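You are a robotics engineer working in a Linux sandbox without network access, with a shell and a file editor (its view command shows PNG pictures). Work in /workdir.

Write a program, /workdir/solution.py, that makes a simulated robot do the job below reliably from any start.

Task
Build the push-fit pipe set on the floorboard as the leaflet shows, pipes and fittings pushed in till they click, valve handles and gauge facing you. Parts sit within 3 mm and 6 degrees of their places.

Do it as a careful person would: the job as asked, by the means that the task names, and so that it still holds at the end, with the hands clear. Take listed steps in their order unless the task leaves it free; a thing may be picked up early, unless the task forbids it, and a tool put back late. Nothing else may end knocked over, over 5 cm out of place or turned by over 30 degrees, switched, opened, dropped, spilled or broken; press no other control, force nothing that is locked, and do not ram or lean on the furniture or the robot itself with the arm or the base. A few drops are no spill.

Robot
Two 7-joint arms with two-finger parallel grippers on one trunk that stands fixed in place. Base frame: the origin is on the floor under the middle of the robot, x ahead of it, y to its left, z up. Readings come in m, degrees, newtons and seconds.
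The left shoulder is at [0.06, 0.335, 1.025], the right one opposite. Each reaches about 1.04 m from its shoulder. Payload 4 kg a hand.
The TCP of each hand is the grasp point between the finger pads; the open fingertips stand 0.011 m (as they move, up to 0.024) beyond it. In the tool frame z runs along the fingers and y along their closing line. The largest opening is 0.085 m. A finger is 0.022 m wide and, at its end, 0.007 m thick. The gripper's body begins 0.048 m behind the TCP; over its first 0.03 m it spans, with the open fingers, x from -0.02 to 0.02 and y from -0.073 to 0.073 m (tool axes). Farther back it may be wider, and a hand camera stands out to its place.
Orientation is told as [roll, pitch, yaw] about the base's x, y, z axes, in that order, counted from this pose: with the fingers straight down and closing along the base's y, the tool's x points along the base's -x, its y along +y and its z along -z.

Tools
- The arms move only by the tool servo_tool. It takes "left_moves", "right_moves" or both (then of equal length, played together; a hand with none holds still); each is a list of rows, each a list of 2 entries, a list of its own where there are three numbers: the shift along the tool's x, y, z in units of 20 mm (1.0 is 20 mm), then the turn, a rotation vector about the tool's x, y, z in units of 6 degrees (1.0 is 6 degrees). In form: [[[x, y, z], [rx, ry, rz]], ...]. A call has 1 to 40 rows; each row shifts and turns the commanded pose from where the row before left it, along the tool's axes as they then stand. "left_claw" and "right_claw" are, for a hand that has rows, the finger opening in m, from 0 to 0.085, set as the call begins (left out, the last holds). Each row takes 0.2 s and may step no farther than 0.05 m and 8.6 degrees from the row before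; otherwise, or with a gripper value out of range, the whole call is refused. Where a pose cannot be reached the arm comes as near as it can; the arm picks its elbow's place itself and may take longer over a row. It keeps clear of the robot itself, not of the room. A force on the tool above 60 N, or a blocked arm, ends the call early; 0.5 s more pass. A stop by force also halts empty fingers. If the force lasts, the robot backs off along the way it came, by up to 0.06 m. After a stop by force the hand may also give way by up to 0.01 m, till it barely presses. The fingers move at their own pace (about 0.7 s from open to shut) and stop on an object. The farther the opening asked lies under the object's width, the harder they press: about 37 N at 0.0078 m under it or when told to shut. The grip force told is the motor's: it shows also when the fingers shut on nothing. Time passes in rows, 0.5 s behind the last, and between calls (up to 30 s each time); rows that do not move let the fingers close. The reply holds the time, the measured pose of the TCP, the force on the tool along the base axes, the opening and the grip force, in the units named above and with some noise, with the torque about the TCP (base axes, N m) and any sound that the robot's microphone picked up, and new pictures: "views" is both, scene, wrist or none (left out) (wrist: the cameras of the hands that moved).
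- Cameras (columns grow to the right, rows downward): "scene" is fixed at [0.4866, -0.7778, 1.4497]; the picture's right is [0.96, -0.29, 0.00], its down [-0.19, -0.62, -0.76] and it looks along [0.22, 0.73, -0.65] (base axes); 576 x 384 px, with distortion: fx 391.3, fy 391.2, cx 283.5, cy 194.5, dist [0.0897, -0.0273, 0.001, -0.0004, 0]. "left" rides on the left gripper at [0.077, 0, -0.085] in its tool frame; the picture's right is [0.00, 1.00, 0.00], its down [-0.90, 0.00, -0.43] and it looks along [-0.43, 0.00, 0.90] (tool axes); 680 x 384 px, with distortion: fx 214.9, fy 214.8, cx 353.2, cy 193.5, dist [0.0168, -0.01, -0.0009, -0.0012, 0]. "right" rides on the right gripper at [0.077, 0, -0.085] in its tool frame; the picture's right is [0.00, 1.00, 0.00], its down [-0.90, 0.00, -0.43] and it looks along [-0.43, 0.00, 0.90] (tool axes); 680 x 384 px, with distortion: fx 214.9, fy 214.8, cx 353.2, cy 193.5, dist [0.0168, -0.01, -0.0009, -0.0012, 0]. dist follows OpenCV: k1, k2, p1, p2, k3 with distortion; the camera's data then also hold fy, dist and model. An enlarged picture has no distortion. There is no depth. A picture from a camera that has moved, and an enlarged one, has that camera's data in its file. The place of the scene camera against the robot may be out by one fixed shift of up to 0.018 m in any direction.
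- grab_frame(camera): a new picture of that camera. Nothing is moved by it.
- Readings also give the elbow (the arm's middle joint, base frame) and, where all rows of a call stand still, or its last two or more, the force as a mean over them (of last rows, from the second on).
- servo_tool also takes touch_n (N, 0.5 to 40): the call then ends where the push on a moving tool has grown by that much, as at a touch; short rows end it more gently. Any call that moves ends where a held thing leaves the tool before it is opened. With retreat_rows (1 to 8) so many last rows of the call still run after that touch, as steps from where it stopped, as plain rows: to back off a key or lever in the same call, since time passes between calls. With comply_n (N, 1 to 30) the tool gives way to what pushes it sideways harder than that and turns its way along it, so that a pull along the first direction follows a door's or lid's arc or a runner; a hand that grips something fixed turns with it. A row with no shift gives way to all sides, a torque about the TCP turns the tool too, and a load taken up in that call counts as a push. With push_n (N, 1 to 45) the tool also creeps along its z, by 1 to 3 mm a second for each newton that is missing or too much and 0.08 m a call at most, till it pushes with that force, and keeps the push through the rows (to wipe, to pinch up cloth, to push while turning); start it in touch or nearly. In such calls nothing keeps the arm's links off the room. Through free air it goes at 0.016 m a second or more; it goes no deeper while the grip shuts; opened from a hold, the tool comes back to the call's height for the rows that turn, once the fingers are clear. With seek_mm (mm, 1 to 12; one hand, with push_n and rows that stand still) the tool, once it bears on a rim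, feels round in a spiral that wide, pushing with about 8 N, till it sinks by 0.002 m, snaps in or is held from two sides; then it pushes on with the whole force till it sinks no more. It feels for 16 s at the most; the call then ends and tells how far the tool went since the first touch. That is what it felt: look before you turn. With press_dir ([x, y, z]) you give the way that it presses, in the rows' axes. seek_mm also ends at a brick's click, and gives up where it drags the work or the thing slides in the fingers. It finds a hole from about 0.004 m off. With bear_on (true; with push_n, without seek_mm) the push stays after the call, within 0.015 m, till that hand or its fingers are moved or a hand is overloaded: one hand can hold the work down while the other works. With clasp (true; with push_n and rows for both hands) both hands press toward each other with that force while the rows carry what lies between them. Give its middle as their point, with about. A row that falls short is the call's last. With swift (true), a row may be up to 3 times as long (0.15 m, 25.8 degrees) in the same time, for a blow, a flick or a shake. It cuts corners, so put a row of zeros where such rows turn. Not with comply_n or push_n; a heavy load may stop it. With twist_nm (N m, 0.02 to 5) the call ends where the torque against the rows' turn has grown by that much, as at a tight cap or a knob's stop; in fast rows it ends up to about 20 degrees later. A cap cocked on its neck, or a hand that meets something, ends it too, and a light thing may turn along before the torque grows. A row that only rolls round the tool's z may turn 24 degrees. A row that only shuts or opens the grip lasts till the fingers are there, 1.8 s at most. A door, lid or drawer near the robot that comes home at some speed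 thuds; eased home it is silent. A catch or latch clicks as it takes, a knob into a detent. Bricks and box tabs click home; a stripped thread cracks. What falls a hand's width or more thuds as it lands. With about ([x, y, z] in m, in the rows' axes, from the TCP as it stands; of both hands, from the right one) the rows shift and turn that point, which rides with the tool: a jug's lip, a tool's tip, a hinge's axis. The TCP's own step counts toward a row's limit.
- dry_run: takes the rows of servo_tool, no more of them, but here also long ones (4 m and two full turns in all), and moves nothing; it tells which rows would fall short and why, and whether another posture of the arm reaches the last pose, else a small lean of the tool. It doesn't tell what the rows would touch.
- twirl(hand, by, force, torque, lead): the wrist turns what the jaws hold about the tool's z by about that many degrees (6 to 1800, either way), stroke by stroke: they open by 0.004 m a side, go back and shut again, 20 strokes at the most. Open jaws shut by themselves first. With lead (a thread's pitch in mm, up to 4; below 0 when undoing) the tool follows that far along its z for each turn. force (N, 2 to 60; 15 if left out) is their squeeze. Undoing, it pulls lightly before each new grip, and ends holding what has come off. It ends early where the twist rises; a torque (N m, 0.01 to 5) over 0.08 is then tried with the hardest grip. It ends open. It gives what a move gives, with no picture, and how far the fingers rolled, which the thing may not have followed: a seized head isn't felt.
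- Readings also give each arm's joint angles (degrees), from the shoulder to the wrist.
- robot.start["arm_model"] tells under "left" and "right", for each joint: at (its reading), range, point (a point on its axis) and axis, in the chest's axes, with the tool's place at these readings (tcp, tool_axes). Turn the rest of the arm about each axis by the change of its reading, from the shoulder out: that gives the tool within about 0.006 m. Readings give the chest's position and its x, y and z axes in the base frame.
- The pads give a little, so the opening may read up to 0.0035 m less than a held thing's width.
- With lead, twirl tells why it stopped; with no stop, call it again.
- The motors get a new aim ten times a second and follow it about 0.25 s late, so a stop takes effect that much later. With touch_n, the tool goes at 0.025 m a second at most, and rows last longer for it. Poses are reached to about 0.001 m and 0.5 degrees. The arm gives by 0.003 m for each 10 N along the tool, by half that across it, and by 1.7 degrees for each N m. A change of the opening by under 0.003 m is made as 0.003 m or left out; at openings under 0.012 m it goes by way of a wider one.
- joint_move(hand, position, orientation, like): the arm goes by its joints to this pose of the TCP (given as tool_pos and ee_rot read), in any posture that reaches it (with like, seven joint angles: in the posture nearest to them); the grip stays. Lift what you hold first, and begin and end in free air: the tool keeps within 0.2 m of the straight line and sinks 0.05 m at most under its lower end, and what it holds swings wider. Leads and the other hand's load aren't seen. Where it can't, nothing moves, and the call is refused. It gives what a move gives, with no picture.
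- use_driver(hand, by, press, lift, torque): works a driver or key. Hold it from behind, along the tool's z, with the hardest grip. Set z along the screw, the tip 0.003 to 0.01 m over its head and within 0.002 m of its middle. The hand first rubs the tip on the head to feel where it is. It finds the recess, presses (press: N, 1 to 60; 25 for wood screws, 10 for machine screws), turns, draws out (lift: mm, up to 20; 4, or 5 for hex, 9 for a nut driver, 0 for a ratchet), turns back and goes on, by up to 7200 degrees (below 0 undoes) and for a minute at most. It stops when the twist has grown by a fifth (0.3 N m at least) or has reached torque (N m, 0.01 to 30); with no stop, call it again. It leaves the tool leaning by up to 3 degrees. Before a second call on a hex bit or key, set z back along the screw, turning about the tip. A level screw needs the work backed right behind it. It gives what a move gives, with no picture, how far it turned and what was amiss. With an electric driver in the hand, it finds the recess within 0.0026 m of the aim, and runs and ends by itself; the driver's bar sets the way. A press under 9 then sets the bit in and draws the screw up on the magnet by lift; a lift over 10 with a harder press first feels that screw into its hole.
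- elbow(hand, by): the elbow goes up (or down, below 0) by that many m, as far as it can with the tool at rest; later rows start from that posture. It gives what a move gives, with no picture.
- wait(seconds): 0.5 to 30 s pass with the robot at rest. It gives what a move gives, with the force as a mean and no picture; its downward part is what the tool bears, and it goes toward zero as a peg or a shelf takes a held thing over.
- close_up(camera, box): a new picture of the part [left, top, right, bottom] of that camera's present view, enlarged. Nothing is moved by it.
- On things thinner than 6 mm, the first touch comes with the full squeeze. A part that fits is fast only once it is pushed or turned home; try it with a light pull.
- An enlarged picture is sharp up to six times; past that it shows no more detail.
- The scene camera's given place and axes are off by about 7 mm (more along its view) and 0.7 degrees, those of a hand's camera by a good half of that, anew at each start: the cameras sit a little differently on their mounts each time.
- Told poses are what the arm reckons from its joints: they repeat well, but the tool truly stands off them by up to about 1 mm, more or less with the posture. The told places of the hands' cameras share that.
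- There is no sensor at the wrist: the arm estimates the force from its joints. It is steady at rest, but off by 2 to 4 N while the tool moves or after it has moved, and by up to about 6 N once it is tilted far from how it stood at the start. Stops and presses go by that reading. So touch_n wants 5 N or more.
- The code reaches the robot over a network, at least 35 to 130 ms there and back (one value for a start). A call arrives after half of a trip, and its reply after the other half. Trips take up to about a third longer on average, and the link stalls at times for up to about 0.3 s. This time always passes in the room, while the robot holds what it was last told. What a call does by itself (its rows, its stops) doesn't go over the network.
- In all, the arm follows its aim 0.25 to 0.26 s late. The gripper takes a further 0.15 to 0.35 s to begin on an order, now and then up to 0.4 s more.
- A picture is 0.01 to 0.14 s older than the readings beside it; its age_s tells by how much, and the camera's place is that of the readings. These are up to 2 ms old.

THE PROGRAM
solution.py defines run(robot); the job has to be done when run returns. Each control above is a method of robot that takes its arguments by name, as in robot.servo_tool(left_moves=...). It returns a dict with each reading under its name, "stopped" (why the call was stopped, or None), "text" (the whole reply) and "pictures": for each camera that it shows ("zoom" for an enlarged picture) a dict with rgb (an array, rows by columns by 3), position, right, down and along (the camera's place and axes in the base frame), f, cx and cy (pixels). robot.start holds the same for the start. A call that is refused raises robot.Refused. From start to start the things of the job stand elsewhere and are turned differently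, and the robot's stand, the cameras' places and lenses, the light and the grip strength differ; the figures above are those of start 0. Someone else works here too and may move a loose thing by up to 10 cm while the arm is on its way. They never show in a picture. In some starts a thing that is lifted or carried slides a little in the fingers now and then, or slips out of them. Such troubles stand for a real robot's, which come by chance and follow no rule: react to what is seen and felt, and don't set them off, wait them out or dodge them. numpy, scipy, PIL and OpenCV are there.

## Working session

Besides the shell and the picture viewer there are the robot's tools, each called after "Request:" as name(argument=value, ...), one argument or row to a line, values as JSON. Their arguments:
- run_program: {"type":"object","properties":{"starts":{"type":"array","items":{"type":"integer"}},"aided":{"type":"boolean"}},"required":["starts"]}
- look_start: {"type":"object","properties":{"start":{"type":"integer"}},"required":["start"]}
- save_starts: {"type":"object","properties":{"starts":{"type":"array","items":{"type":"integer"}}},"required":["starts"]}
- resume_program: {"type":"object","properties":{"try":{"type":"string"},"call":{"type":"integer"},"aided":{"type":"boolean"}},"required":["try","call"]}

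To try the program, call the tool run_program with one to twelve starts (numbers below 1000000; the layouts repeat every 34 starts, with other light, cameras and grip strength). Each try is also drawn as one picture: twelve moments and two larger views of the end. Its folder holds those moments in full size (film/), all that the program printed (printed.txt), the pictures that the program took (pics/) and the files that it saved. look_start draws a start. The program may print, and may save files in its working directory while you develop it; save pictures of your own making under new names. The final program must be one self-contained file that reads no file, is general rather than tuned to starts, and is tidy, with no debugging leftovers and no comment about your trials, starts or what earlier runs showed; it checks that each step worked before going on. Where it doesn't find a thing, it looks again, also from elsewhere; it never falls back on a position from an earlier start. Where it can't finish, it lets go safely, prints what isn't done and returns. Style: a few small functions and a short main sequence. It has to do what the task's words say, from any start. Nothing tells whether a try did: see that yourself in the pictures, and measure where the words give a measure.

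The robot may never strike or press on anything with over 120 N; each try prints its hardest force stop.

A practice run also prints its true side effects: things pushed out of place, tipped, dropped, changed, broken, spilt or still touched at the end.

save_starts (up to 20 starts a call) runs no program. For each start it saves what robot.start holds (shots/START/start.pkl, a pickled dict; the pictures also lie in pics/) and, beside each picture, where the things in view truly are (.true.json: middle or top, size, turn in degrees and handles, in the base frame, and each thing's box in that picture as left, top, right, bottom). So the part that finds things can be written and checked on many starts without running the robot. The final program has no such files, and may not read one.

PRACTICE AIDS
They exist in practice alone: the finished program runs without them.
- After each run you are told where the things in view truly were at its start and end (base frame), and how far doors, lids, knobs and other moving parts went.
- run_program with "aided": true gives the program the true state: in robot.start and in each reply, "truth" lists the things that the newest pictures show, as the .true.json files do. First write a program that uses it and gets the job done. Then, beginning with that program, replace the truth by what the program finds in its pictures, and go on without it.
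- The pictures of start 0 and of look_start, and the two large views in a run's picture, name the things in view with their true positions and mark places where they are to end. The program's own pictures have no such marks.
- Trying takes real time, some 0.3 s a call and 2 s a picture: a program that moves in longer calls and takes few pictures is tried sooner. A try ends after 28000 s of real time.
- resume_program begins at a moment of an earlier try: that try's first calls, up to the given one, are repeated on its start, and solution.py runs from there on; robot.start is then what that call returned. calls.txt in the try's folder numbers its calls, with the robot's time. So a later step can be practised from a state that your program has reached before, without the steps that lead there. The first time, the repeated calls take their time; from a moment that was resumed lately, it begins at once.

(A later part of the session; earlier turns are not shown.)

```bash
cd /workdir && ls -la src dev dev/src_v1 && wc -l src/*.py && cat src/a_head.py src/b_models.py
```

```text
dev:
total 546256
drwxr-xr-x 3 agent agent      4096 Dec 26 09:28 .
drwxr-xr-x 8 agent agent      4096 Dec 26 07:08 ..
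-rw-r--r-- 1 agent agent      2564 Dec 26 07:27 arm0.py
-rw-r--r-- 1 agent agent      2710 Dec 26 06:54 ba1.pkl
-rw-r--r-- 1 agent agent      3372 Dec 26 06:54 ba1.py
-rw-r--r-- 1 agent agent      2493 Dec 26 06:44 base.py
-rw-r--r-- 1 agent agent      2925 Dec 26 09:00 drop1.py
-rw-r--r-- 1 agent agent 176113945 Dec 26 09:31 dropfits.pk
-rw-r--r-- 1 agent agent 207550677 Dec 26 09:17 drops.pk
-rw-r--r-- 1 agent agent       695 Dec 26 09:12 drops.py
-rw-r--r-- 1 agent agent      1347 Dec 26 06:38 e1.py
-rw-r--r-- 1 agent agent      1910 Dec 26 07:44 e10.py
-rw-r--r-- 1 agent agent      1623 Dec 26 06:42 e2.py
-rw-r--r-- 1 agent agent      1084 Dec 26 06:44 e3.py
-rw-r--r-- 1 agent agent       544 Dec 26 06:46 e4.py
-rw-r--r-- 1 agent agent      1645 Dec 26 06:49 e5.py
-rw-r--r-- 1 agent agent      1865 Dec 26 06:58 e6.py
-rw-r--r-- 1 agent agent      1291 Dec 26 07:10 e7.py
-rw-r--r-- 1 agent agent      4768 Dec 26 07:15 e8.py
-rw-r--r-- 1 agent agent      2288 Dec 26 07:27 e9.py
-rw-r--r-- 1 agent agent      1409 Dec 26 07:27 e9h.py
-rw-r--r-- 1 agent agent      3014 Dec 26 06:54 fing1.py
-rw-r--r-- 1 agent agent 175505331 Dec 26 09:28 fits021.pk
-rw-r--r-- 1 agent agent      2640 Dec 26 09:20 h1.py
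-rw-r--r-- 1 agent agent      3144 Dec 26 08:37 hook.py
-rw-r--r-- 1 agent agent      1732 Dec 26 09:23 lib.py
-rw-r--r-- 1 agent agent      1735 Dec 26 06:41 m1.py
-rw-r--r-- 1 agent agent       706 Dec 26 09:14 mk_drops.py
-rw-r--r-- 1 agent agent       972 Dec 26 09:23 mk_fits.py
-rw-r--r-- 1 agent agent      2012 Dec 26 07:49 models0.py
-rw-r--r-- 1 agent agent       727 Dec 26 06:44 mont.py
-rw-r--r-- 1 agent agent      1129 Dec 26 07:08 mounts.pkl
-rw-r--r-- 1 agent agent      2201 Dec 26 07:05 prof.py
-rw-r--r-- 1 agent agent      4049 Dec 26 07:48 refine.py
-rw-r--r-- 1 agent agent      3055 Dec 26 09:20 refine2.py
-rw-r--r-- 1 agent agent      2714 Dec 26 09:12 replay.py
-rw-r--r-- 1 agent agent       207 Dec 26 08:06 s1.py
drwxr-xr-x 2 agent agent      4096 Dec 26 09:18 src_v1
-rw-r--r-- 1 agent agent       387 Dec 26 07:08 t1.py
-rw-r--r-- 1 agent agent      1815 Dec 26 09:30 t10.py
-rw-r--r-- 1 agent agent       448 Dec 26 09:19 t11.py
-rw-r--r-- 1 agent agent      2027 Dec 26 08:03 t2.py
-rw-r--r-- 1 agent agent      1116 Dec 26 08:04 t3.py
-rw-r--r-- 1 agent agent       458 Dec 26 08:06 t4.py
-rw-r--r-- 1 agent agent       571 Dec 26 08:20 t5.py
-rw-r--r-- 1 agent agent       861 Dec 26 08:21 t6.py
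-rw-r--r-- 1 agent agent      1440 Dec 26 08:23 t7.py
-rw-r--r-- 1 agent agent       347 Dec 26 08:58 t8.py
-rw-r--r-- 1 agent agent       571 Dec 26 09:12 t9.py

dev/src_v1:
total 68
drwxr-xr-x 2 agent agent  4096 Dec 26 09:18 .
drwxr-xr-x 3 agent agent  4096 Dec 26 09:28 ..
-rw-r--r-- 1 agent agent  1717 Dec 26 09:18 a_head.py
-rw-r--r-- 1 agent agent  7257 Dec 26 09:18 b_models.py
-rw-r--r-- 1 agent agent  6277 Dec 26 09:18 c_parts.py
-rw-r--r-- 1 agent agent 10205 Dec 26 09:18 d_vision.py
-rw-r--r-- 1 agent agent  5796 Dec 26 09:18 e_arm.py
-rw-r--r-- 1 agent agent  8519 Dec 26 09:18 f_bench.py
-rw-r--r-- 1 agent agent  7793 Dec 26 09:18 g_work.py

src:
total 76
drwxr-xr-x 2 agent agent  4096 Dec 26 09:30 .
drwxr-xr-x 8 agent agent  4096 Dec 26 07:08 ..
-rw-r--r-- 1 agent agent  1803 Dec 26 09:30 a_head.py
-rw-r--r-- 1 agent agent  7995 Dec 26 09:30 b_models.py
-rw-r--r-- 1 agent agent  7302 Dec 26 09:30 c_parts.py
-rw-r--r-- 1 agent agent 11608 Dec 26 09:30 d_vision.py
-rw-r--r-- 1 agent agent  4798 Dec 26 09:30 d_wfind.py
-rw-r--r-- 1 agent agent  5796 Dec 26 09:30 e_arm.py
-rw-r--r-- 1 agent agent  8518 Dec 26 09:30 f_bench.py
-rw-r--r-- 1 agent agent  7791 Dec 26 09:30 g_work.py
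   71 src/a_head.py
  185 src/b_models.py
  134 src/c_parts.py
  232 src/d_vision.py
  109 src/d_wfind.py
  120 src/e_arm.py
  188 src/f_bench.py
  187 src/g_work.py
 1226 total
"""Builds the push-fit pipe set on the floorboard, in the order of the leaflet.

Every thing is found by fitting the edges of a simple solid model to pictures from the hand
cameras. Lengths are in m and angles in degrees; the models' measures are given in mm.
A pose is a 4 x 4 matrix. A part's frame has its origin at its foot, z up its axis and its
handle or dial towards -x.
"""
from collections import namedtuple
from copy import copy
from functools import cached_property, lru_cache
from itertools import product

import cv2
import numpy as np
from scipy.spatial.transform import Rotation

MM = 0.001
UP = np.array([0.0, 0.0, 1.0])
inv = np.linalg.inv
norm = np.linalg.norm


class Trouble(Exception):
    """Something did not go as it should."""


# ---------------------------------------------------------------- poses

def pose(at=(0, 0, 0), roll=0, pitch=0, yaw=0):
    T = np.eye(4)
    T[:3, :3] = Rotation.from_euler('xyz', [roll, pitch, yaw], degrees=True).as_matrix()
    T[:3, 3] = at
    return T


def apply(T, points):
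    return np.asarray(points) @ T[:3, :3].T + T[:3, 3]


def shifted(T, by):
    T = T.copy()
    T[:3, 3] += by
    return T


def turned(T, rotvec, about):
    """The pose turned about a point by a rotation vector (radians, outer axes)."""
    turn = np.eye(4)
    turn[:3, :3] = Rotation.from_rotvec(rotvec).as_matrix()
    return shifted(turn @ shifted(T, -about), about)


def turn_between(A, B):
    return Rotation.from_matrix(B[:3, :3] @ A[:3, :3].T).as_rotvec()


def angle_between(A, B):
    return np.degrees(norm(turn_between(A, B)))


def heading(v):
    return np.degrees(np.arctan2(v[1], v[0]))


def tilt(T):
    return np.degrees(np.arccos(np.clip(T[2, 2], -1, 1)))


def unit(v):
    return v / np.maximum(norm(v, axis=-1, keepdims=True), 1e-12)


# ---------------------------------------------------------------- models

def stroke(a, b, gap=1.2 * MM):
    """Points along a straight edge, each with the edge's direction."""
    a, b = np.asarray(a, float), np.asarray(b, float)
    n = max(1, round(norm(b - a) / gap))
    points = a + (np.arange(n)[:, None] + 0.5) / n * (b - a)
    return np.hstack([points, np.tile(unit(b - a), (n, 1))])


def circle(radius, z, gap=1.2 * MM):
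    """Points round a level circle, each with the circle's direction."""
    a = np.linspace(0, 2 * np.pi, max(1, round(2 * np.pi * radius / gap)), endpoint=False)
    c, s, o = np.cos(a), np.sin(a), np.zeros_like(a)
    return np.c_[radius * c, radius * s, o + z, -s, c, o]


class Lathe:
    """A turned solid: its (radius, height) outline, and the rims and flanks that show as edges."""
    GRID = 0.1 * MM

    def __init__(self, outline, rims=(), flanks=(), at=np.eye(4)):
        self.at, self.flanks = at, np.reshape(flanks, (-1, 3)) * MM
        self.rims = [circle(r * MM, z * MM) for r, z in rims]
        outline = np.array(outline) * MM
        cells = np.round(outline / self.GRID).astype(np.int32) + [0, 1]
        solid = cv2.fillPoly(np.zeros(cells.max(0)[::-1] + 2, np.uint8), [cells], 1)
        self.solid = cv2.erode(solid, np.ones((9, 9), np.uint8)) > 0
        stations = np.vstack([stroke(a, b, 6 * MM)[:, :2] for a, b in zip(outline, outline[1:])])
        self.skin = np.vstack([circle(r, z, 6 * MM)[:, :3] for r, z in np.r_[outline, stations]])

    def edges(self, eye):
        found = list(self.rims)
        for r, low, high in self.flanks:
            spread = np.arccos(min(1, r / max(norm(eye[:2]), 1e-9)))
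            for a in np.arctan2(eye[1], eye[0]) + np.array([-spread, spread]):
                x, y = r * np.cos(a), r * np.sin(a)
                found.append(stroke((x, y, low), (x, y, high)))
        return found

    def holds(self, P):
        row = np.clip(P[..., 2] / self.GRID + 1.5, 0, self.solid.shape[0] - 1)
        col = np.minimum(np.hypot(P[..., 0], P[..., 1]) / self.GRID + 0.5, self.solid.shape[1] - 1)
        return self.solid[row.astype(int), col.astype(int)]


class Block:
    """A box between two corners, with the lines and the level rings (x, y, z, radius) that show."""

    def __init__(self, low, high, lines=(), rings=()):
        self.at, self.low, self.high = np.eye(4), np.array(low) * MM, np.array(high) * MM
        self.lines = [stroke(*np.array(ends) * MM) for ends in lines]
        self.lines += [circle(r, z) + (x, y, 0, 0, 0, 0) for x, y, z, r in np.reshape(rings, (-1, 4)) * MM]

    @cached_property
    def skin(self):
        axes = [np.linspace(a, b, int((b - a) / (7 * MM)) + 2) for a, b in zip(self.low, self.high)]
        grid = np.stack(np.meshgrid(*axes), -1).reshape(-1, 3)
        return grid[((grid == self.low) | (grid == self.high)).any(1)]

    def edges(self, eye):
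        return self.lines

    def holds(self, P):
        return ((P > self.low + 0.4 * MM) & (P < self.high - 0.4 * MM)).all(-1)


class Model:
    """Solids that make up one thing, with spots on it that must have certain colours.

    It turns most readily about its pivot, and nothing of it shows under the height low.
    """

    def __init__(self, solids, spots=(), pivot=(0, 0, 0), low=-np.inf):
        self.solids, self.pivot, self.low = solids, np.array(pivot) * MM, low * MM
        self.spots = [(colour, np.array(points, float) * MM) for colour, points in spots]

    def above(self, low):
        model = copy(self)
        model.low = low
        return model

    def solids_at(self, T):
        moved = [copy(solid) for solid in self.solids]
        for solid in moved:
            solid.at = T @ solid.at
        return moved

    @cached_property
    def skin(self):
        return np.vstack([apply(solid.at, solid.skin) for solid in self.solids])

    def holds(self, P):
        return np.any([s.holds(apply(inv(s.at), P)) for s in self.solids], axis=0)

    def shows(self, points, eye):
        steps = np.r_[1:40:1.2, 40:200:4][:, None, None] * MM
        hidden = self.holds(points + steps * unit(eye - points)).any(0)
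        return ~hidden & (points[:, 2] >= self.low)

    def edges(self, eye):
        """Points and directions of the edges that are seen from this place."""
        points, ways = [], []
        for solid in self.solids:
            for edge in solid.edges(apply(inv(solid.at), eye)):
                points.append(apply(solid.at, edge[:, :3]))
                ways.append(edge[:, 3:] @ solid.at[:3, :3].T)
        points, ways = np.vstack(points), np.vstack(ways)
        seen = self.shows(points, eye)
        return points[seen], ways[seen]


# ---------------------------------------------------------------- the hand

FINGERS_DOWN = np.diag([-1.0, 1.0, -1.0, 1.0])
NOMINAL_MOUNT = pose((0.077, 0, -0.085), roll=-25.45, yaw=90)
WIDEST = 0.085
LEVEL = 25  # the hand's lean at which its camera looks straight down


def leaning(at, lean=LEVEL, yaw=0, roll=0):
    """The tool pose whose fingers lean forward from straight down, with the camera on top."""
    return pose(at, roll=roll, yaw=180 + yaw) @ pose(pitch=lean) @ FINGERS_DOWN


def stance(tool):
    """The lean, yaw and roll of a tool pose."""
    R = (pose(yaw=180) @ tool @ FINGERS_DOWN)[:3, :3]
    return Rotation.from_matrix(R).as_euler('ZXY', degrees=True)[[2, 0, 1]]


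def way(A, B, step):
    """The tool poses on the straight way from one to another, both ends included."""
    a, b = (np.r_[T[:3, 3], stance(T)] for T in (A, B))
    n = max(1, norm(b[:3] - a[:3]) / step, norm(b[3:] - a[3:]) / 7)
    return [leaning(p[:3], *p[3:]) for p in np.linspace(a, b, int(np.ceil(n)) + 1)]


def fingertip(opening):
    """How far the fingertips stand beyond the TCP at this opening."""
    return np.sqrt(0.0575 ** 2 - (opening / 2 - 0.0057) ** 2) - 0.0333


def pad_edges(opening):
    """The edges of the finger pads that the hand's own camera sees, in the tool frame."""
    y, tip = opening / 2 / MM, fingertip(opening) / MM
    lines = [[(11, y + 1.5, tip - 35), (11, y + 1.5, tip - 6)],
             [(11, y + 6.5, tip - 35), (11, y + 6.5, tip - 14)],
             [(11, y + 2, tip - 37.5), (11, y + 6, tip - 37.5)],
             [(11, y + 2, tip - 3.45), (11, y + 6, tip - 3.45)],
             [(-11, y, tip - 35), (-11, y, tip - 6)],
             [(-6.5, y, tip), (6.5, y, tip)]]
    return Model([Block((0, 0, 0), (0, 0, 0), np.array(lines) * [1, s, 1]) for s in (-1, 1)])


@lru_cache(64)
def hand_boxes(opening):
    """The low and high corners of boxes that enclose the hand, in the tool frame."""
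    y, tip = opening / 2 / MM, fingertip(opening) / MM
    finger = np.array([((-11, y, tip - 38), (11, y + 8, tip)),
                       ((-8, y + 6, tip - 38), (8, y + 16, tip - 6)),
                       ((-19, y + 1, tip - 58), (19, y + 15, tip - 38)),
                       ((-14, y + 15, tip - 58), (14, y + 33, tip - 41)),
                       ((-20, max(y / 2, 8), -68), (20, min(y + 46, 74), tip - 58))])
    body = [((-20, -30, -64), (20, 30, -48)), ((-20, -71, -96), (20, 71, -64)),
            ((-39, -42, -150), (39, 42, -80)), ((-50, -50, -300), (50, 50, -150)),
            ((39, -22, -112), (100, 22, -66)), ((39, -48, -180), (78, 48, -130))]
    return np.sort(np.vstack([finger, finger * [1, -1, 1], body]), axis=1) * MM


@lru_cache(64)
def hand_points(opening):
    """The corners and the middles of the hand's boxes, of their edges and of their faces."""
    shares = np.array(list(product((0, 0.5, 1), repeat=3)))
    return np.vstack([low + shares * (high - low) for low, high in hand_boxes(opening)])


def clearance(tool, opening, points):
    """How far the hand keeps from these points; below 0 where it would hit one."""
    P = apply(inv(tool), points)
    P = P[(np.abs(P[:, :2]) < 0.11).all(1) & (P[:, 2] < 0.05)]
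    return min(np.maximum(low - P, P - high).max(1).min(initial=1)
               for low, high in hand_boxes(opening))
```

```bash
cd /workdir && cat src/c_parts.py src/d_vision.py
```

```text
# ---------------------------------------------------------------- the parts and the leaflet

def ring(radius, z):
    return circle(radius, z, radius / 2)[:, :3]


class Kind:
    """A kind of part, with its measures in mm.

    The pads close on its width and reach down to one of the heights grips. In a rack, its foot
    is raised over the bench and sunk under the rack's top. It is let go with drop left to fall.
    Between the pads it may turn about its three axes by some play, in degrees.
    """

    def __init__(self, name, solids, spots, width, height, grips, raised=0, sunk=0, drop=0,
                 clicks=True, faces=False, play=(0.5, 2, 0.05)):
        self.name, self.clicks, self.faces, self.play = name, clicks, faces, play
        self.model = Model(solids, spots, pivot=(0, 0, (grips[0] + height) / 2))
        self.colour = spots[0][0].replace('white', 'plain')
        self.grips, self.middle = np.array(grips) * MM, UP * height / 2 * MM
        self.width, self.height, self.raised, self.sunk, self.drop, self.size = (
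            np.array([width, height, raised, sunk, drop, max(width, height)]) * MM)


def pipe(size, colour, r, bore, length):
    body = Lathe([(bore, 0), (r, 0), (r, length), (bore, length)],
                 [(r, length - 0.5), (bore, length - 0.8), (r, 35.6), (r, 33.9), (r, 2.8),
                  (r - 1, 0)],
                 [(r, 3, length - 1)])
    spots = [(colour, np.r_[ring(r - 1, length), ring(r, length - 20), ring(r, 28)])]
    return Kind(f'{size} {colour} pipe', [body], spots, 2 * r, length, [length - 36], 6, 22)


def collar(size, hole, r):
    body = Lathe([(hole + 1.6, 0), (r, 0), (r, 8), (r - 2, 11), (hole, 11), (hole, 2)],
                 [(hole + 0.15, 11), (r - 2, 11), (r, 7.6), (r, 0), (hole, 2.4), (hole + 1.6, 0)],
                 [(r, 0, 8)])
    spots = [('plain', np.r_[ring(hole + 5, 11), ring(hole + 5, 0)])]
    return Kind(f'{size} collar', [body], spots, 2 * r, 11, [1.5], clicks=False)


def insert(size, stem, r):
    body = Lathe([(0, 0), (stem - 1.2, 0), (stem, 2), (stem, 26), (r, 26), (r, 27.2),
                  (r - 0.7, 28.5), (0, 28.5)],
                 [(stem - 1.35, 28.5), (r, 27.2), (r, 26), (stem, 19.7), (stem, 17.8),
                  (stem - 1.2, 0)],
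                 [(stem, 2, 26)])
    spots = [('white', np.r_[ring(stem + 0.3, 28.5), ring(stem, 13), ring(2, 0)])]
    return Kind(f'{size} insert', [body], spots, 2 * r, 28.5, [19.5], 8, 8, 7.5, clicks=False)


def stop_end():
    body = Lathe([(0, 20), (7.8, 20), (7.8, 3.1), (10, 0), (14, 0), (14, 20), (13.1, 20),
                  (13.1, 26), (9, 31), (0, 31)],
                 [(9, 31), (13.1, 26), (14, 20), (14, 4.2), (13.9, 1), (13.9, 0), (10, 0),
                  (7.8, 3.1)],
                 [(13.95, 1, 19), (13.1, 20, 26)])
    spots = [('white', np.r_[ring(5, 31), ring(11, 28.6), ring(14, 12), ring(12, 0)])]
    return Kind('stop end', [body], spots, 28, 31, [4, 13])


def valve(colour):
    body = Lathe([(0, 23), (11.6, 23), (11.6, 3.3), (14, 0), (17.5, 0), (17.5, 24), (15.6, 24),
                  (15.6, 50), (17.5, 50), (17.5, 72), (14, 72), (11.6, 68.3), (11.6, 49), (0, 49)],
                 [(17.4, 72), (14, 72), (11.6, 68.3), (17.5, 70), (17.5, 66.9), (17.3, 50),
                  (17.5, 24), (17.4, 4.1), (17.4, 1.1), (17.3, 0), (14, 0), (11.6, 3.3)],
                 [(17.45, 1, 23), (15.6, 25, 49), (17.45, 51, 71)])
    handle = Lathe([(0, 21), (4.8, 21), (4.8, 51), (0, 51)], [(5, 50.6), (5, 21.4)],
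                   [(5.2, 23, 49)], pose((-26.8 * MM, 0, 0)))
    spots = [('plain', np.r_[ring(15.7, 72), ring(17.5, 58), ring(17.5, 14), ring(15.7, 0)]),
             (colour, np.r_[ring(2, 51), ring(4.8, 44), ring(4.8, 28), ring(2, 21)] - [27, 0, 0])]
    return Kind(f'{colour} valve', [body, handle], spots, 35, 72, [44, 60],
                faces=True, play=(0.5, 2, 4))


def gauge_loop():
    dial = pose((11 * MM, 0, 89 * MM), pitch=-90)
    gauge = Lathe([(0, 0), (21.3, 0), (21.3, 22), (0, 22)], [(21.2, 0), (19.1, 22)],
                  [(21.3, 1, 21)], dial)
    bar = Lathe([(0, 0), (11, 0), (11, 33), (12, 33), (12, 59), (11, 59), (11, 92), (0, 92)],
                [(11.5, 33), (11.5, 59)], [(10.8, 10, 32), (12.1, 33, 59), (10.8, 60, 82)],
                pose((0, 46 * MM, 45 * MM), roll=90))
    legs = [Lathe([(0, 0), (11, 0), (11, 26), (12, 26), (12, 29), (11, 29), (11, 45), (0, 45)],
                  [(12, 29), (11, 1)], [(10.95, 1, 26)], pose((0, y * MM, 0))) for y in (-43, 43)]
    spots = [('copper', [(x, y, 45 + z) for y in (-32, -22, 22, 32)
                         for x, z in ((-11, 0), (-7.8, 7.8), (0, 11), (7.8, 7.8), (11, 0))]),
             ('white', apply(dial, ring(11, 22) * MM) / MM),
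             ('dark', apply(dial, ring(11, 0) * MM) / MM)]
    return Kind('gauge loop', [gauge, bar, *legs], spots, 43, 110, [68], 6, 14,
                faces=True, play=(3, 2, 1))


HOLES = (118, 43, -43, -118)
BOARD_HEIGHT = 58 * MM
BOARD = Model([Block((-48, -168, -58), (48, 168, -12)),
               Block((-40, -165, -58), (40, 165, 0),
                     [[(40 * s, -165, 0), (40 * s, 165, 0)] for s in (-1, 1)]
                     + [[(-40, 165 * s, 0), (40, 165 * s, 0)] for s in (-1, 1)],
                     [(0, y, 0, r) for y, r in zip(HOLES, (9.5, 13, 13, 9.5))]
                     + [(x, y, 1, 4) for x in (-27, 27) for y in (-154, 154)])])
LEAFLET_ROOM = Model([Block((180, -260, -58), (185, 210, 30)),
                      Block((210, -260, 30), (215, 210, 130)),
                      Block((240, -260, 130), (245, 210, 240))])

PIPES = (pipe('thin', 'red', 7.5, 5.65, 88), pipe('wide', 'red', 11, 8.75, 112),
         pipe('wide', 'blue', 11, 8.75, 112), pipe('thin', 'blue', 7.5, 5.65, 88))
COLLARS = collar('thin', 8.05, 20.5), collar('wide', 11.55, 24)
INSERTS = insert('thin', 5.35, 7.3), insert('wide', 8.5, 10.8)
STOP_END, VALVES, LOOP = stop_end(), (valve('red'), valve('blue')), gauge_loop()

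Step = namedtuple('Step', 'kind seat depth host')


def leaflet():
    """The steps in their order, all in the board's frame.

    Each has a part, its seat, how deep that lies under the mouth that it enters, and what shows
    of the parts that take it.
    """
    def step(kind, y, depth, hosts):
        mouth = max((host.seat[2, 3] + host.kind.height for host in hosts), default=0)
        solids = [solid for host in hosts for solid in host.kind.model.solids_at(host.seat)]
        shown = max(((host.seat[2, 3] + host.depth) / MM + 12 * (host.kind in PIPES)
                     for host in hosts), default=0)
        host = Model(solids, pivot=(0, y, mouth / MM), low=shown) if hosts else BOARD
        return Step(kind, pose((0, y * MM, mouth - depth * MM)), depth * MM, host)

    pipes = [step(kind, y, 34, []) for kind, y in zip(PIPES, HOLES)]
    sizes = list(zip((0, 1, 1, 0), HOLES, pipes))
    collars = [step(COLLARS[i], y, below.kind.height / MM - 34, [below]) for i, y, below in sizes]
    inserts = [step(INSERTS[i], y, 26, [below]) for i, y, below in sizes]
    stop_ends = [step(STOP_END, HOLES[i], 19.5, [inserts[i]]) for i in (0, 3)]
    valves = [step(kind, HOLES[i], 23, [inserts[i]]) for i, kind in zip((1, 2), VALVES)]
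    return pipes + collars + inserts + stop_ends + valves + [step(LOOP, 0, 21.5, valves)]


# ---------------------------------------------------------------- seeing

HUES = {'wood': (0, 0), 'plain': (-0.11, -0.22), 'red': (0.65, -0.16), 'blue': (-0.48, -0.66),
        'copper': (0.27, 0.09)}

Match = namedtuple('Match', 'score T')


def best_of(matches):
    return max(matches, key=lambda match: match.score)


class View:
    """An undistorted picture with the pose of its camera.

    Screens are what stands in its way, each a pose and some boxes. Colours are judged against
    the tones of the bench's wood.
    """
    WAYS = 8

    def __init__(self, picture, camera, screens=(), wood=None):
        self.rgb, self.camera, self.screens = picture['rgb'], camera, screens
        self.f, self.centre = picture['f'], np.array([picture['cx'], picture['cy']])
        self.eye, self.size = camera[:3, 3], np.array(self.rgb.shape[1::-1])
        red, green, blue = cv2.split(np.log(self.rgb.astype(np.float32) + 20))
        self.tones = cv2.GaussianBlur(
            cv2.merge([(red + green + blue) / 3, red - green, green - blue]), (0, 0), 0.8)
        self.wood = np.median(self.tones, axis=(0, 1)) if wood is None else wood

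    def shrunk(self, scale):
        rgb = cv2.resize(self.rgb, None, fx=scale, fy=scale, interpolation=cv2.INTER_AREA)
        cx, cy = (self.centre + 0.5) * scale - 0.5
        picture = dict(rgb=rgb, f=self.f * scale, cx=cx, cy=cy)
        return View(picture, self.camera, self.screens, self.wood)

    def project(self, points):
        q = apply(inv(self.camera), points)
        return q[..., :2] / np.maximum(q[..., 2:], 0.01) * self.f + self.centre

    def ground(self, pixels, z):
        """Where the rays through these pixels meet the height z."""
        flat = (np.asarray(pixels) - self.centre) / self.f
        rays = np.concatenate([flat, np.ones_like(flat[..., :1])], -1) @ self.camera[:3, :3].T
        return self.eye + rays * (z - self.eye[2]) / np.minimum(rays[..., 2:], -1e-3)

    def sees(self, points):
        pixels = self.project(points)
        seen = ((pixels > 3) & (pixels < self.size - 4)).all(-1)
        for T, boxes in self.screens:
            eye, P = apply(inv(T), self.eye), apply(inv(T), points)
            sides = (boxes - eye) / (P - eye + 1e-12)[:, None, None]
            enter, leave = sides.min(2).max(2), sides.max(2).min(2)
            seen &= ~((enter < leave) & (enter > 0) & (enter < 0.99)).any(1)
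        return seen

    @cached_property
    def colours(self):
        """For each colour, the pixels that have it."""
        light, *hue = np.moveaxis(self.tones - self.wood, -1, 0)
        nearest = np.argmin([np.hypot(hue[0] - a, hue[1] - b) for a, b in HUES.values()], axis=0)
        masks = {name: nearest == i for i, name in enumerate(HUES)}
        return {**masks, 'white': masks['plain'] & (light > -0.4), 'dark': light < -0.4}

    def likeness(self, colour, shapes):
        """How like the colour each pixel is; 0 on the screens and on these shapes of points."""
        hue = np.float32(HUES[colour])
        like = np.maximum(1 - norm(self.tones[..., 1:] - self.wood[1:] - hue, axis=-1) / norm(hue), 0)
        corners = [apply(T, list(product(*box.T))) for T, boxes in self.screens[:1] for box in boxes[:10]]
        for points in shapes + corners:
            cv2.fillConvexPoly(like, cv2.convexHull(self.project(points).astype(np.int32)), 0)
        return like

    def tint(self, model, T):
        """The share of the model's spots that have their colour; 0 if too few are in sight."""
        shares = []
        for colour, spots in model.spots:
            points = apply(T, spots[model.shows(spots, apply(inv(T), self.eye))])
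            u, v = np.round(self.project(points[self.sees(points)])).astype(int).T
            if len(u) >= 3:
                shares.append(self.colours[colour][v, u].mean())
        return min(shares) if len(shares) >= min(2, len(model.spots)) else 0

    def patches(self, colour, z, gap):
        """Middle and heading of each patch of the colour, taken to be at the height z."""
        scale = self.f / (self.eye[2] - z)
        mask = cv2.medianBlur(self.colours[colour].astype(np.uint8), 3)
        joined = cv2.dilate(mask, np.ones((int(gap * scale) + 1,) * 2, np.uint8))
        labels = cv2.connectedComponents(joined)[1] * mask
        areas = np.bincount(labels.ravel())[1:] / scale ** 2
        for label in np.flatnonzero((areas > 100 * MM ** 2) & (areas < 6000 * MM ** 2)) + 1:
            points = self.ground(np.argwhere(labels == label)[:, ::-1], z)
            yield points.mean(0), heading(np.linalg.eigh(np.cov(points.T))[1][:, -1])

    @cached_property
    def slopes(self):
        gx, gy = (cv2.Sobel(self.tones, -1, i, 1 - i, scale=1 / 8) for i in (1, 0))
        return cv2.merge([(gx * gx).sum(2), (gx * gy).sum(2), (gy * gy).sum(2)])

    @staticmethod
    def contrast(slopes, nx, ny):
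        """Strength of the edge that has this normal, less what runs across it."""
        xx, xy, yy = np.moveaxis(slopes, -1, 0)
        along = np.maximum(xx * nx * nx + 2 * xy * nx * ny + yy * ny * ny, 0)
        return np.maximum(np.sqrt(along) - 1.5 * np.sqrt(np.maximum(xx + yy - along, 0)), 0)

    @cached_property
    def edge_maps(self):
        maps = []
        for a in np.arange(self.WAYS) * np.pi / self.WAYS:
            g = self.contrast(self.slopes, float(np.cos(a)), float(np.sin(a)))
            g = cv2.dilate(g * g / (g * g + 0.02 ** 2), np.ones((3, 3), np.uint8))
            maps.append(cv2.GaussianBlur(g, (0, 0), 1.0))
        return np.array(maps)

    def outline(self, model, T):
        """The model's edge points in sight at the pose T, and their directions, in its frame.

        They are thinned where the picture crowds them.
        """
        eye = apply(inv(T), self.eye)
        points, ways = model.edges(eye)
        rays = points - eye
        share = (norm(np.cross(ways, unit(rays)), axis=1) * self.sees(apply(T, points))
                 * np.minimum(1, 0.6 * MM * self.f / norm(rays, axis=1)))
        kept = np.diff(np.floor(np.cumsum(share)), prepend=0) > 0
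        return points[kept], ways[kept]

    def trace(self, outline, T):
        """Pixels and normals of an outline."""
        points, ways = outline
        pixels = self.project(apply(T, points))
        way = unit(self.project(apply(T, points + 0.1 * MM * ways)) - pixels)
        return pixels, way[:, ::-1] * [1, -1]

    def nearest_edges(self, pixels, normals, reach):
        """How far along each normal the likeliest edge lies, and how sure that edge is."""
        s = np.arange(-reach - 1.0, reach + 1.5)
        grid = (pixels[:, None] + s[:, None] * normals[:, None]).astype(np.float32)
        g = self.contrast(cv2.remap(self.slopes, grid, None, cv2.INTER_LINEAR),
                          normals[:, :1], normals[:, 1:])
        before, at, after = g[:, :-2], g[:, 1:-1], g[:, 2:]
        sure = (at > before) * (at >= after) * at ** 2 / (at ** 2 + 0.012 ** 2)
        offsets = s[1:-1] + (after - before) / np.maximum(4 * at - 2 * before - 2 * after, 1e-9)
        best = np.arange(len(g)), (sure * at ** 0.25 * np.exp(-(s[1:-1] / reach) ** 2)).argmax(1)
        return np.clip(offsets[best], -reach, reach), sure[best]


def slide(view, model, T, reach, count=1):
    """The level shifts of the pose, within reach, at which the model's edges match best."""
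    outline = view.outline(model, T)
    if len(outline[0]) < 12:
        return [Match(0.0, T)]
    pixels, normals = view.trace(outline, T)
    middle = apply(T, outline[0].mean(0))
    r = int(np.clip(reach * view.f / norm(middle - view.eye), 1, 350))
    ways = np.round(np.arctan2(normals[:, 1], normals[:, 0]) / np.pi * view.WAYS).astype(int)
    votes = np.zeros((2 * r + 1, 2 * r + 1), np.float32)
    for (u, v), way in zip(np.round(pixels).astype(int), ways % view.WAYS):
        patch = view.edge_maps[way, max(v - r, 0):v + r + 1, max(u - r, 0):u + r + 1]
        top, left = max(r - v, 0), max(r - u, 0)
        votes[top:top + patch.shape[0], left:left + patch.shape[1]] += patch
    matches = []
    for _ in range(count):
        _, most, _, where = cv2.minMaxLoc(votes)
        cv2.circle(votes, where, 8, 0, -1)
        there = view.ground(view.project(middle) + where - r, middle[2])
        matches.append(Match(most / len(pixels), shifted(T, there - middle)))
    return matches


def fit(views, model, T, give, near=None, reaches=(5, 3, 2, 2)):
    """Draws the pose onto the pictures' edges; the score is the share of the edges that match.

    give tells how far the pose may well be from near (or from T), in mm along its three axes
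    and in degrees about them.
    """
    near = T if near is None else near
    axes = np.kron(np.eye(2), near[:3, :3])
    stiff = axes / np.r_[np.array(give[:3]) * MM, np.radians(give[3:])] ** 2 @ axes.T
    for reach in reaches:
        outlines = [(view, view.outline(model, T)) for view in views]
        outlines = [(view, outline) for view, outline in outlines if len(outline[0]) >= 12]
        if not outlines:
            return Match(0.0, T)
        for _ in range(3):
            pivot = apply(T, model.pivot)
            pulls = [edge_pulls(view, outline, T, pivot, reach) for view, outline in outlines]
            J, offsets, sure = map(np.concatenate, zip(*pulls))
            w = sure / (1 + (3 * offsets / reach) ** 2) / reach ** 2
            off = np.r_[pivot - apply(near, model.pivot), turn_between(near, T)]
            step = np.linalg.solve(J.T * w @ J + stiff, J.T * w @ offsets - stiff @ off)
            T = shifted(turned(T, step[3:], pivot), step[:3])
    return Match(float(np.mean(sure * np.exp(-(offsets / 1.5) ** 4))), T)


def edge_pulls(view, outline, T, pivot, reach):
    """For each point of an outline: how it moves with the pose, its miss, and how sure that is."""
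    pixels, normals = view.trace(outline, T)
    points = apply(T, outline[0])
    q = apply(inv(view.camera), points)
    pull = np.c_[normals, -(normals * q[:, :2]).sum(1) / q[:, 2]] * view.f / q[:, 2:]
    pull = pull @ view.camera[:3, :3].T
    return np.c_[pull, np.cross(points - pivot, pull)], *view.nearest_edges(pixels, normals, reach)


def locate(view, model, guesses, reach, give):
    """The best match of the model within reach of any of these poses; the first is the likeliest."""
    starts = [slide(view, model, T, reach)[0] for T in guesses]
    starts[1:] = sorted(starts[1:], key=lambda start: -start.score)[:3]
    return best_of(fit([view], model, start.T, give, guesses[0]) for start in starts)


def wiggle(views, model, match, give, near=None):
    """The best fit from the match, also when turned a little about each axis that gives."""
    for axis, degrees in zip(np.eye(3), give[3:]):
        turns = [match.T[:3, :3] @ axis * np.radians(k * degrees) for k in (-2, -1, 1, 2)]
        starts = [turned(match.T, turn, apply(match.T, model.pivot)) for turn in turns]
        if degrees > 1:
            match = best_of([match] + [fit(views, model, T, give, near) for T in starts])
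    return match


def camera_mount(pictures, opening):
    """The camera's true pose in the tool frame, from a picture and close-ups of the open pads."""
    pads, tool = pad_edges(opening), leaning((0, 0, 0))
    wide, *close = [View(picture, tool @ NOMINAL_MOUNT) for picture in pictures]
    give = (10, 10, 10, 0.6, 0.6, 0.6)
    guesses = [shifted(tool, UP * dz * MM) for dz in sorted(range(-16, 17, 2), key=abs)]
    score, T = fit(close, pads, locate(wide, pads, guesses, 0.014, give).T, give, tool, (4, 3, 2, 2, 2))
    return Match(score, inv(T) @ tool @ NOMINAL_MOUNT)
```

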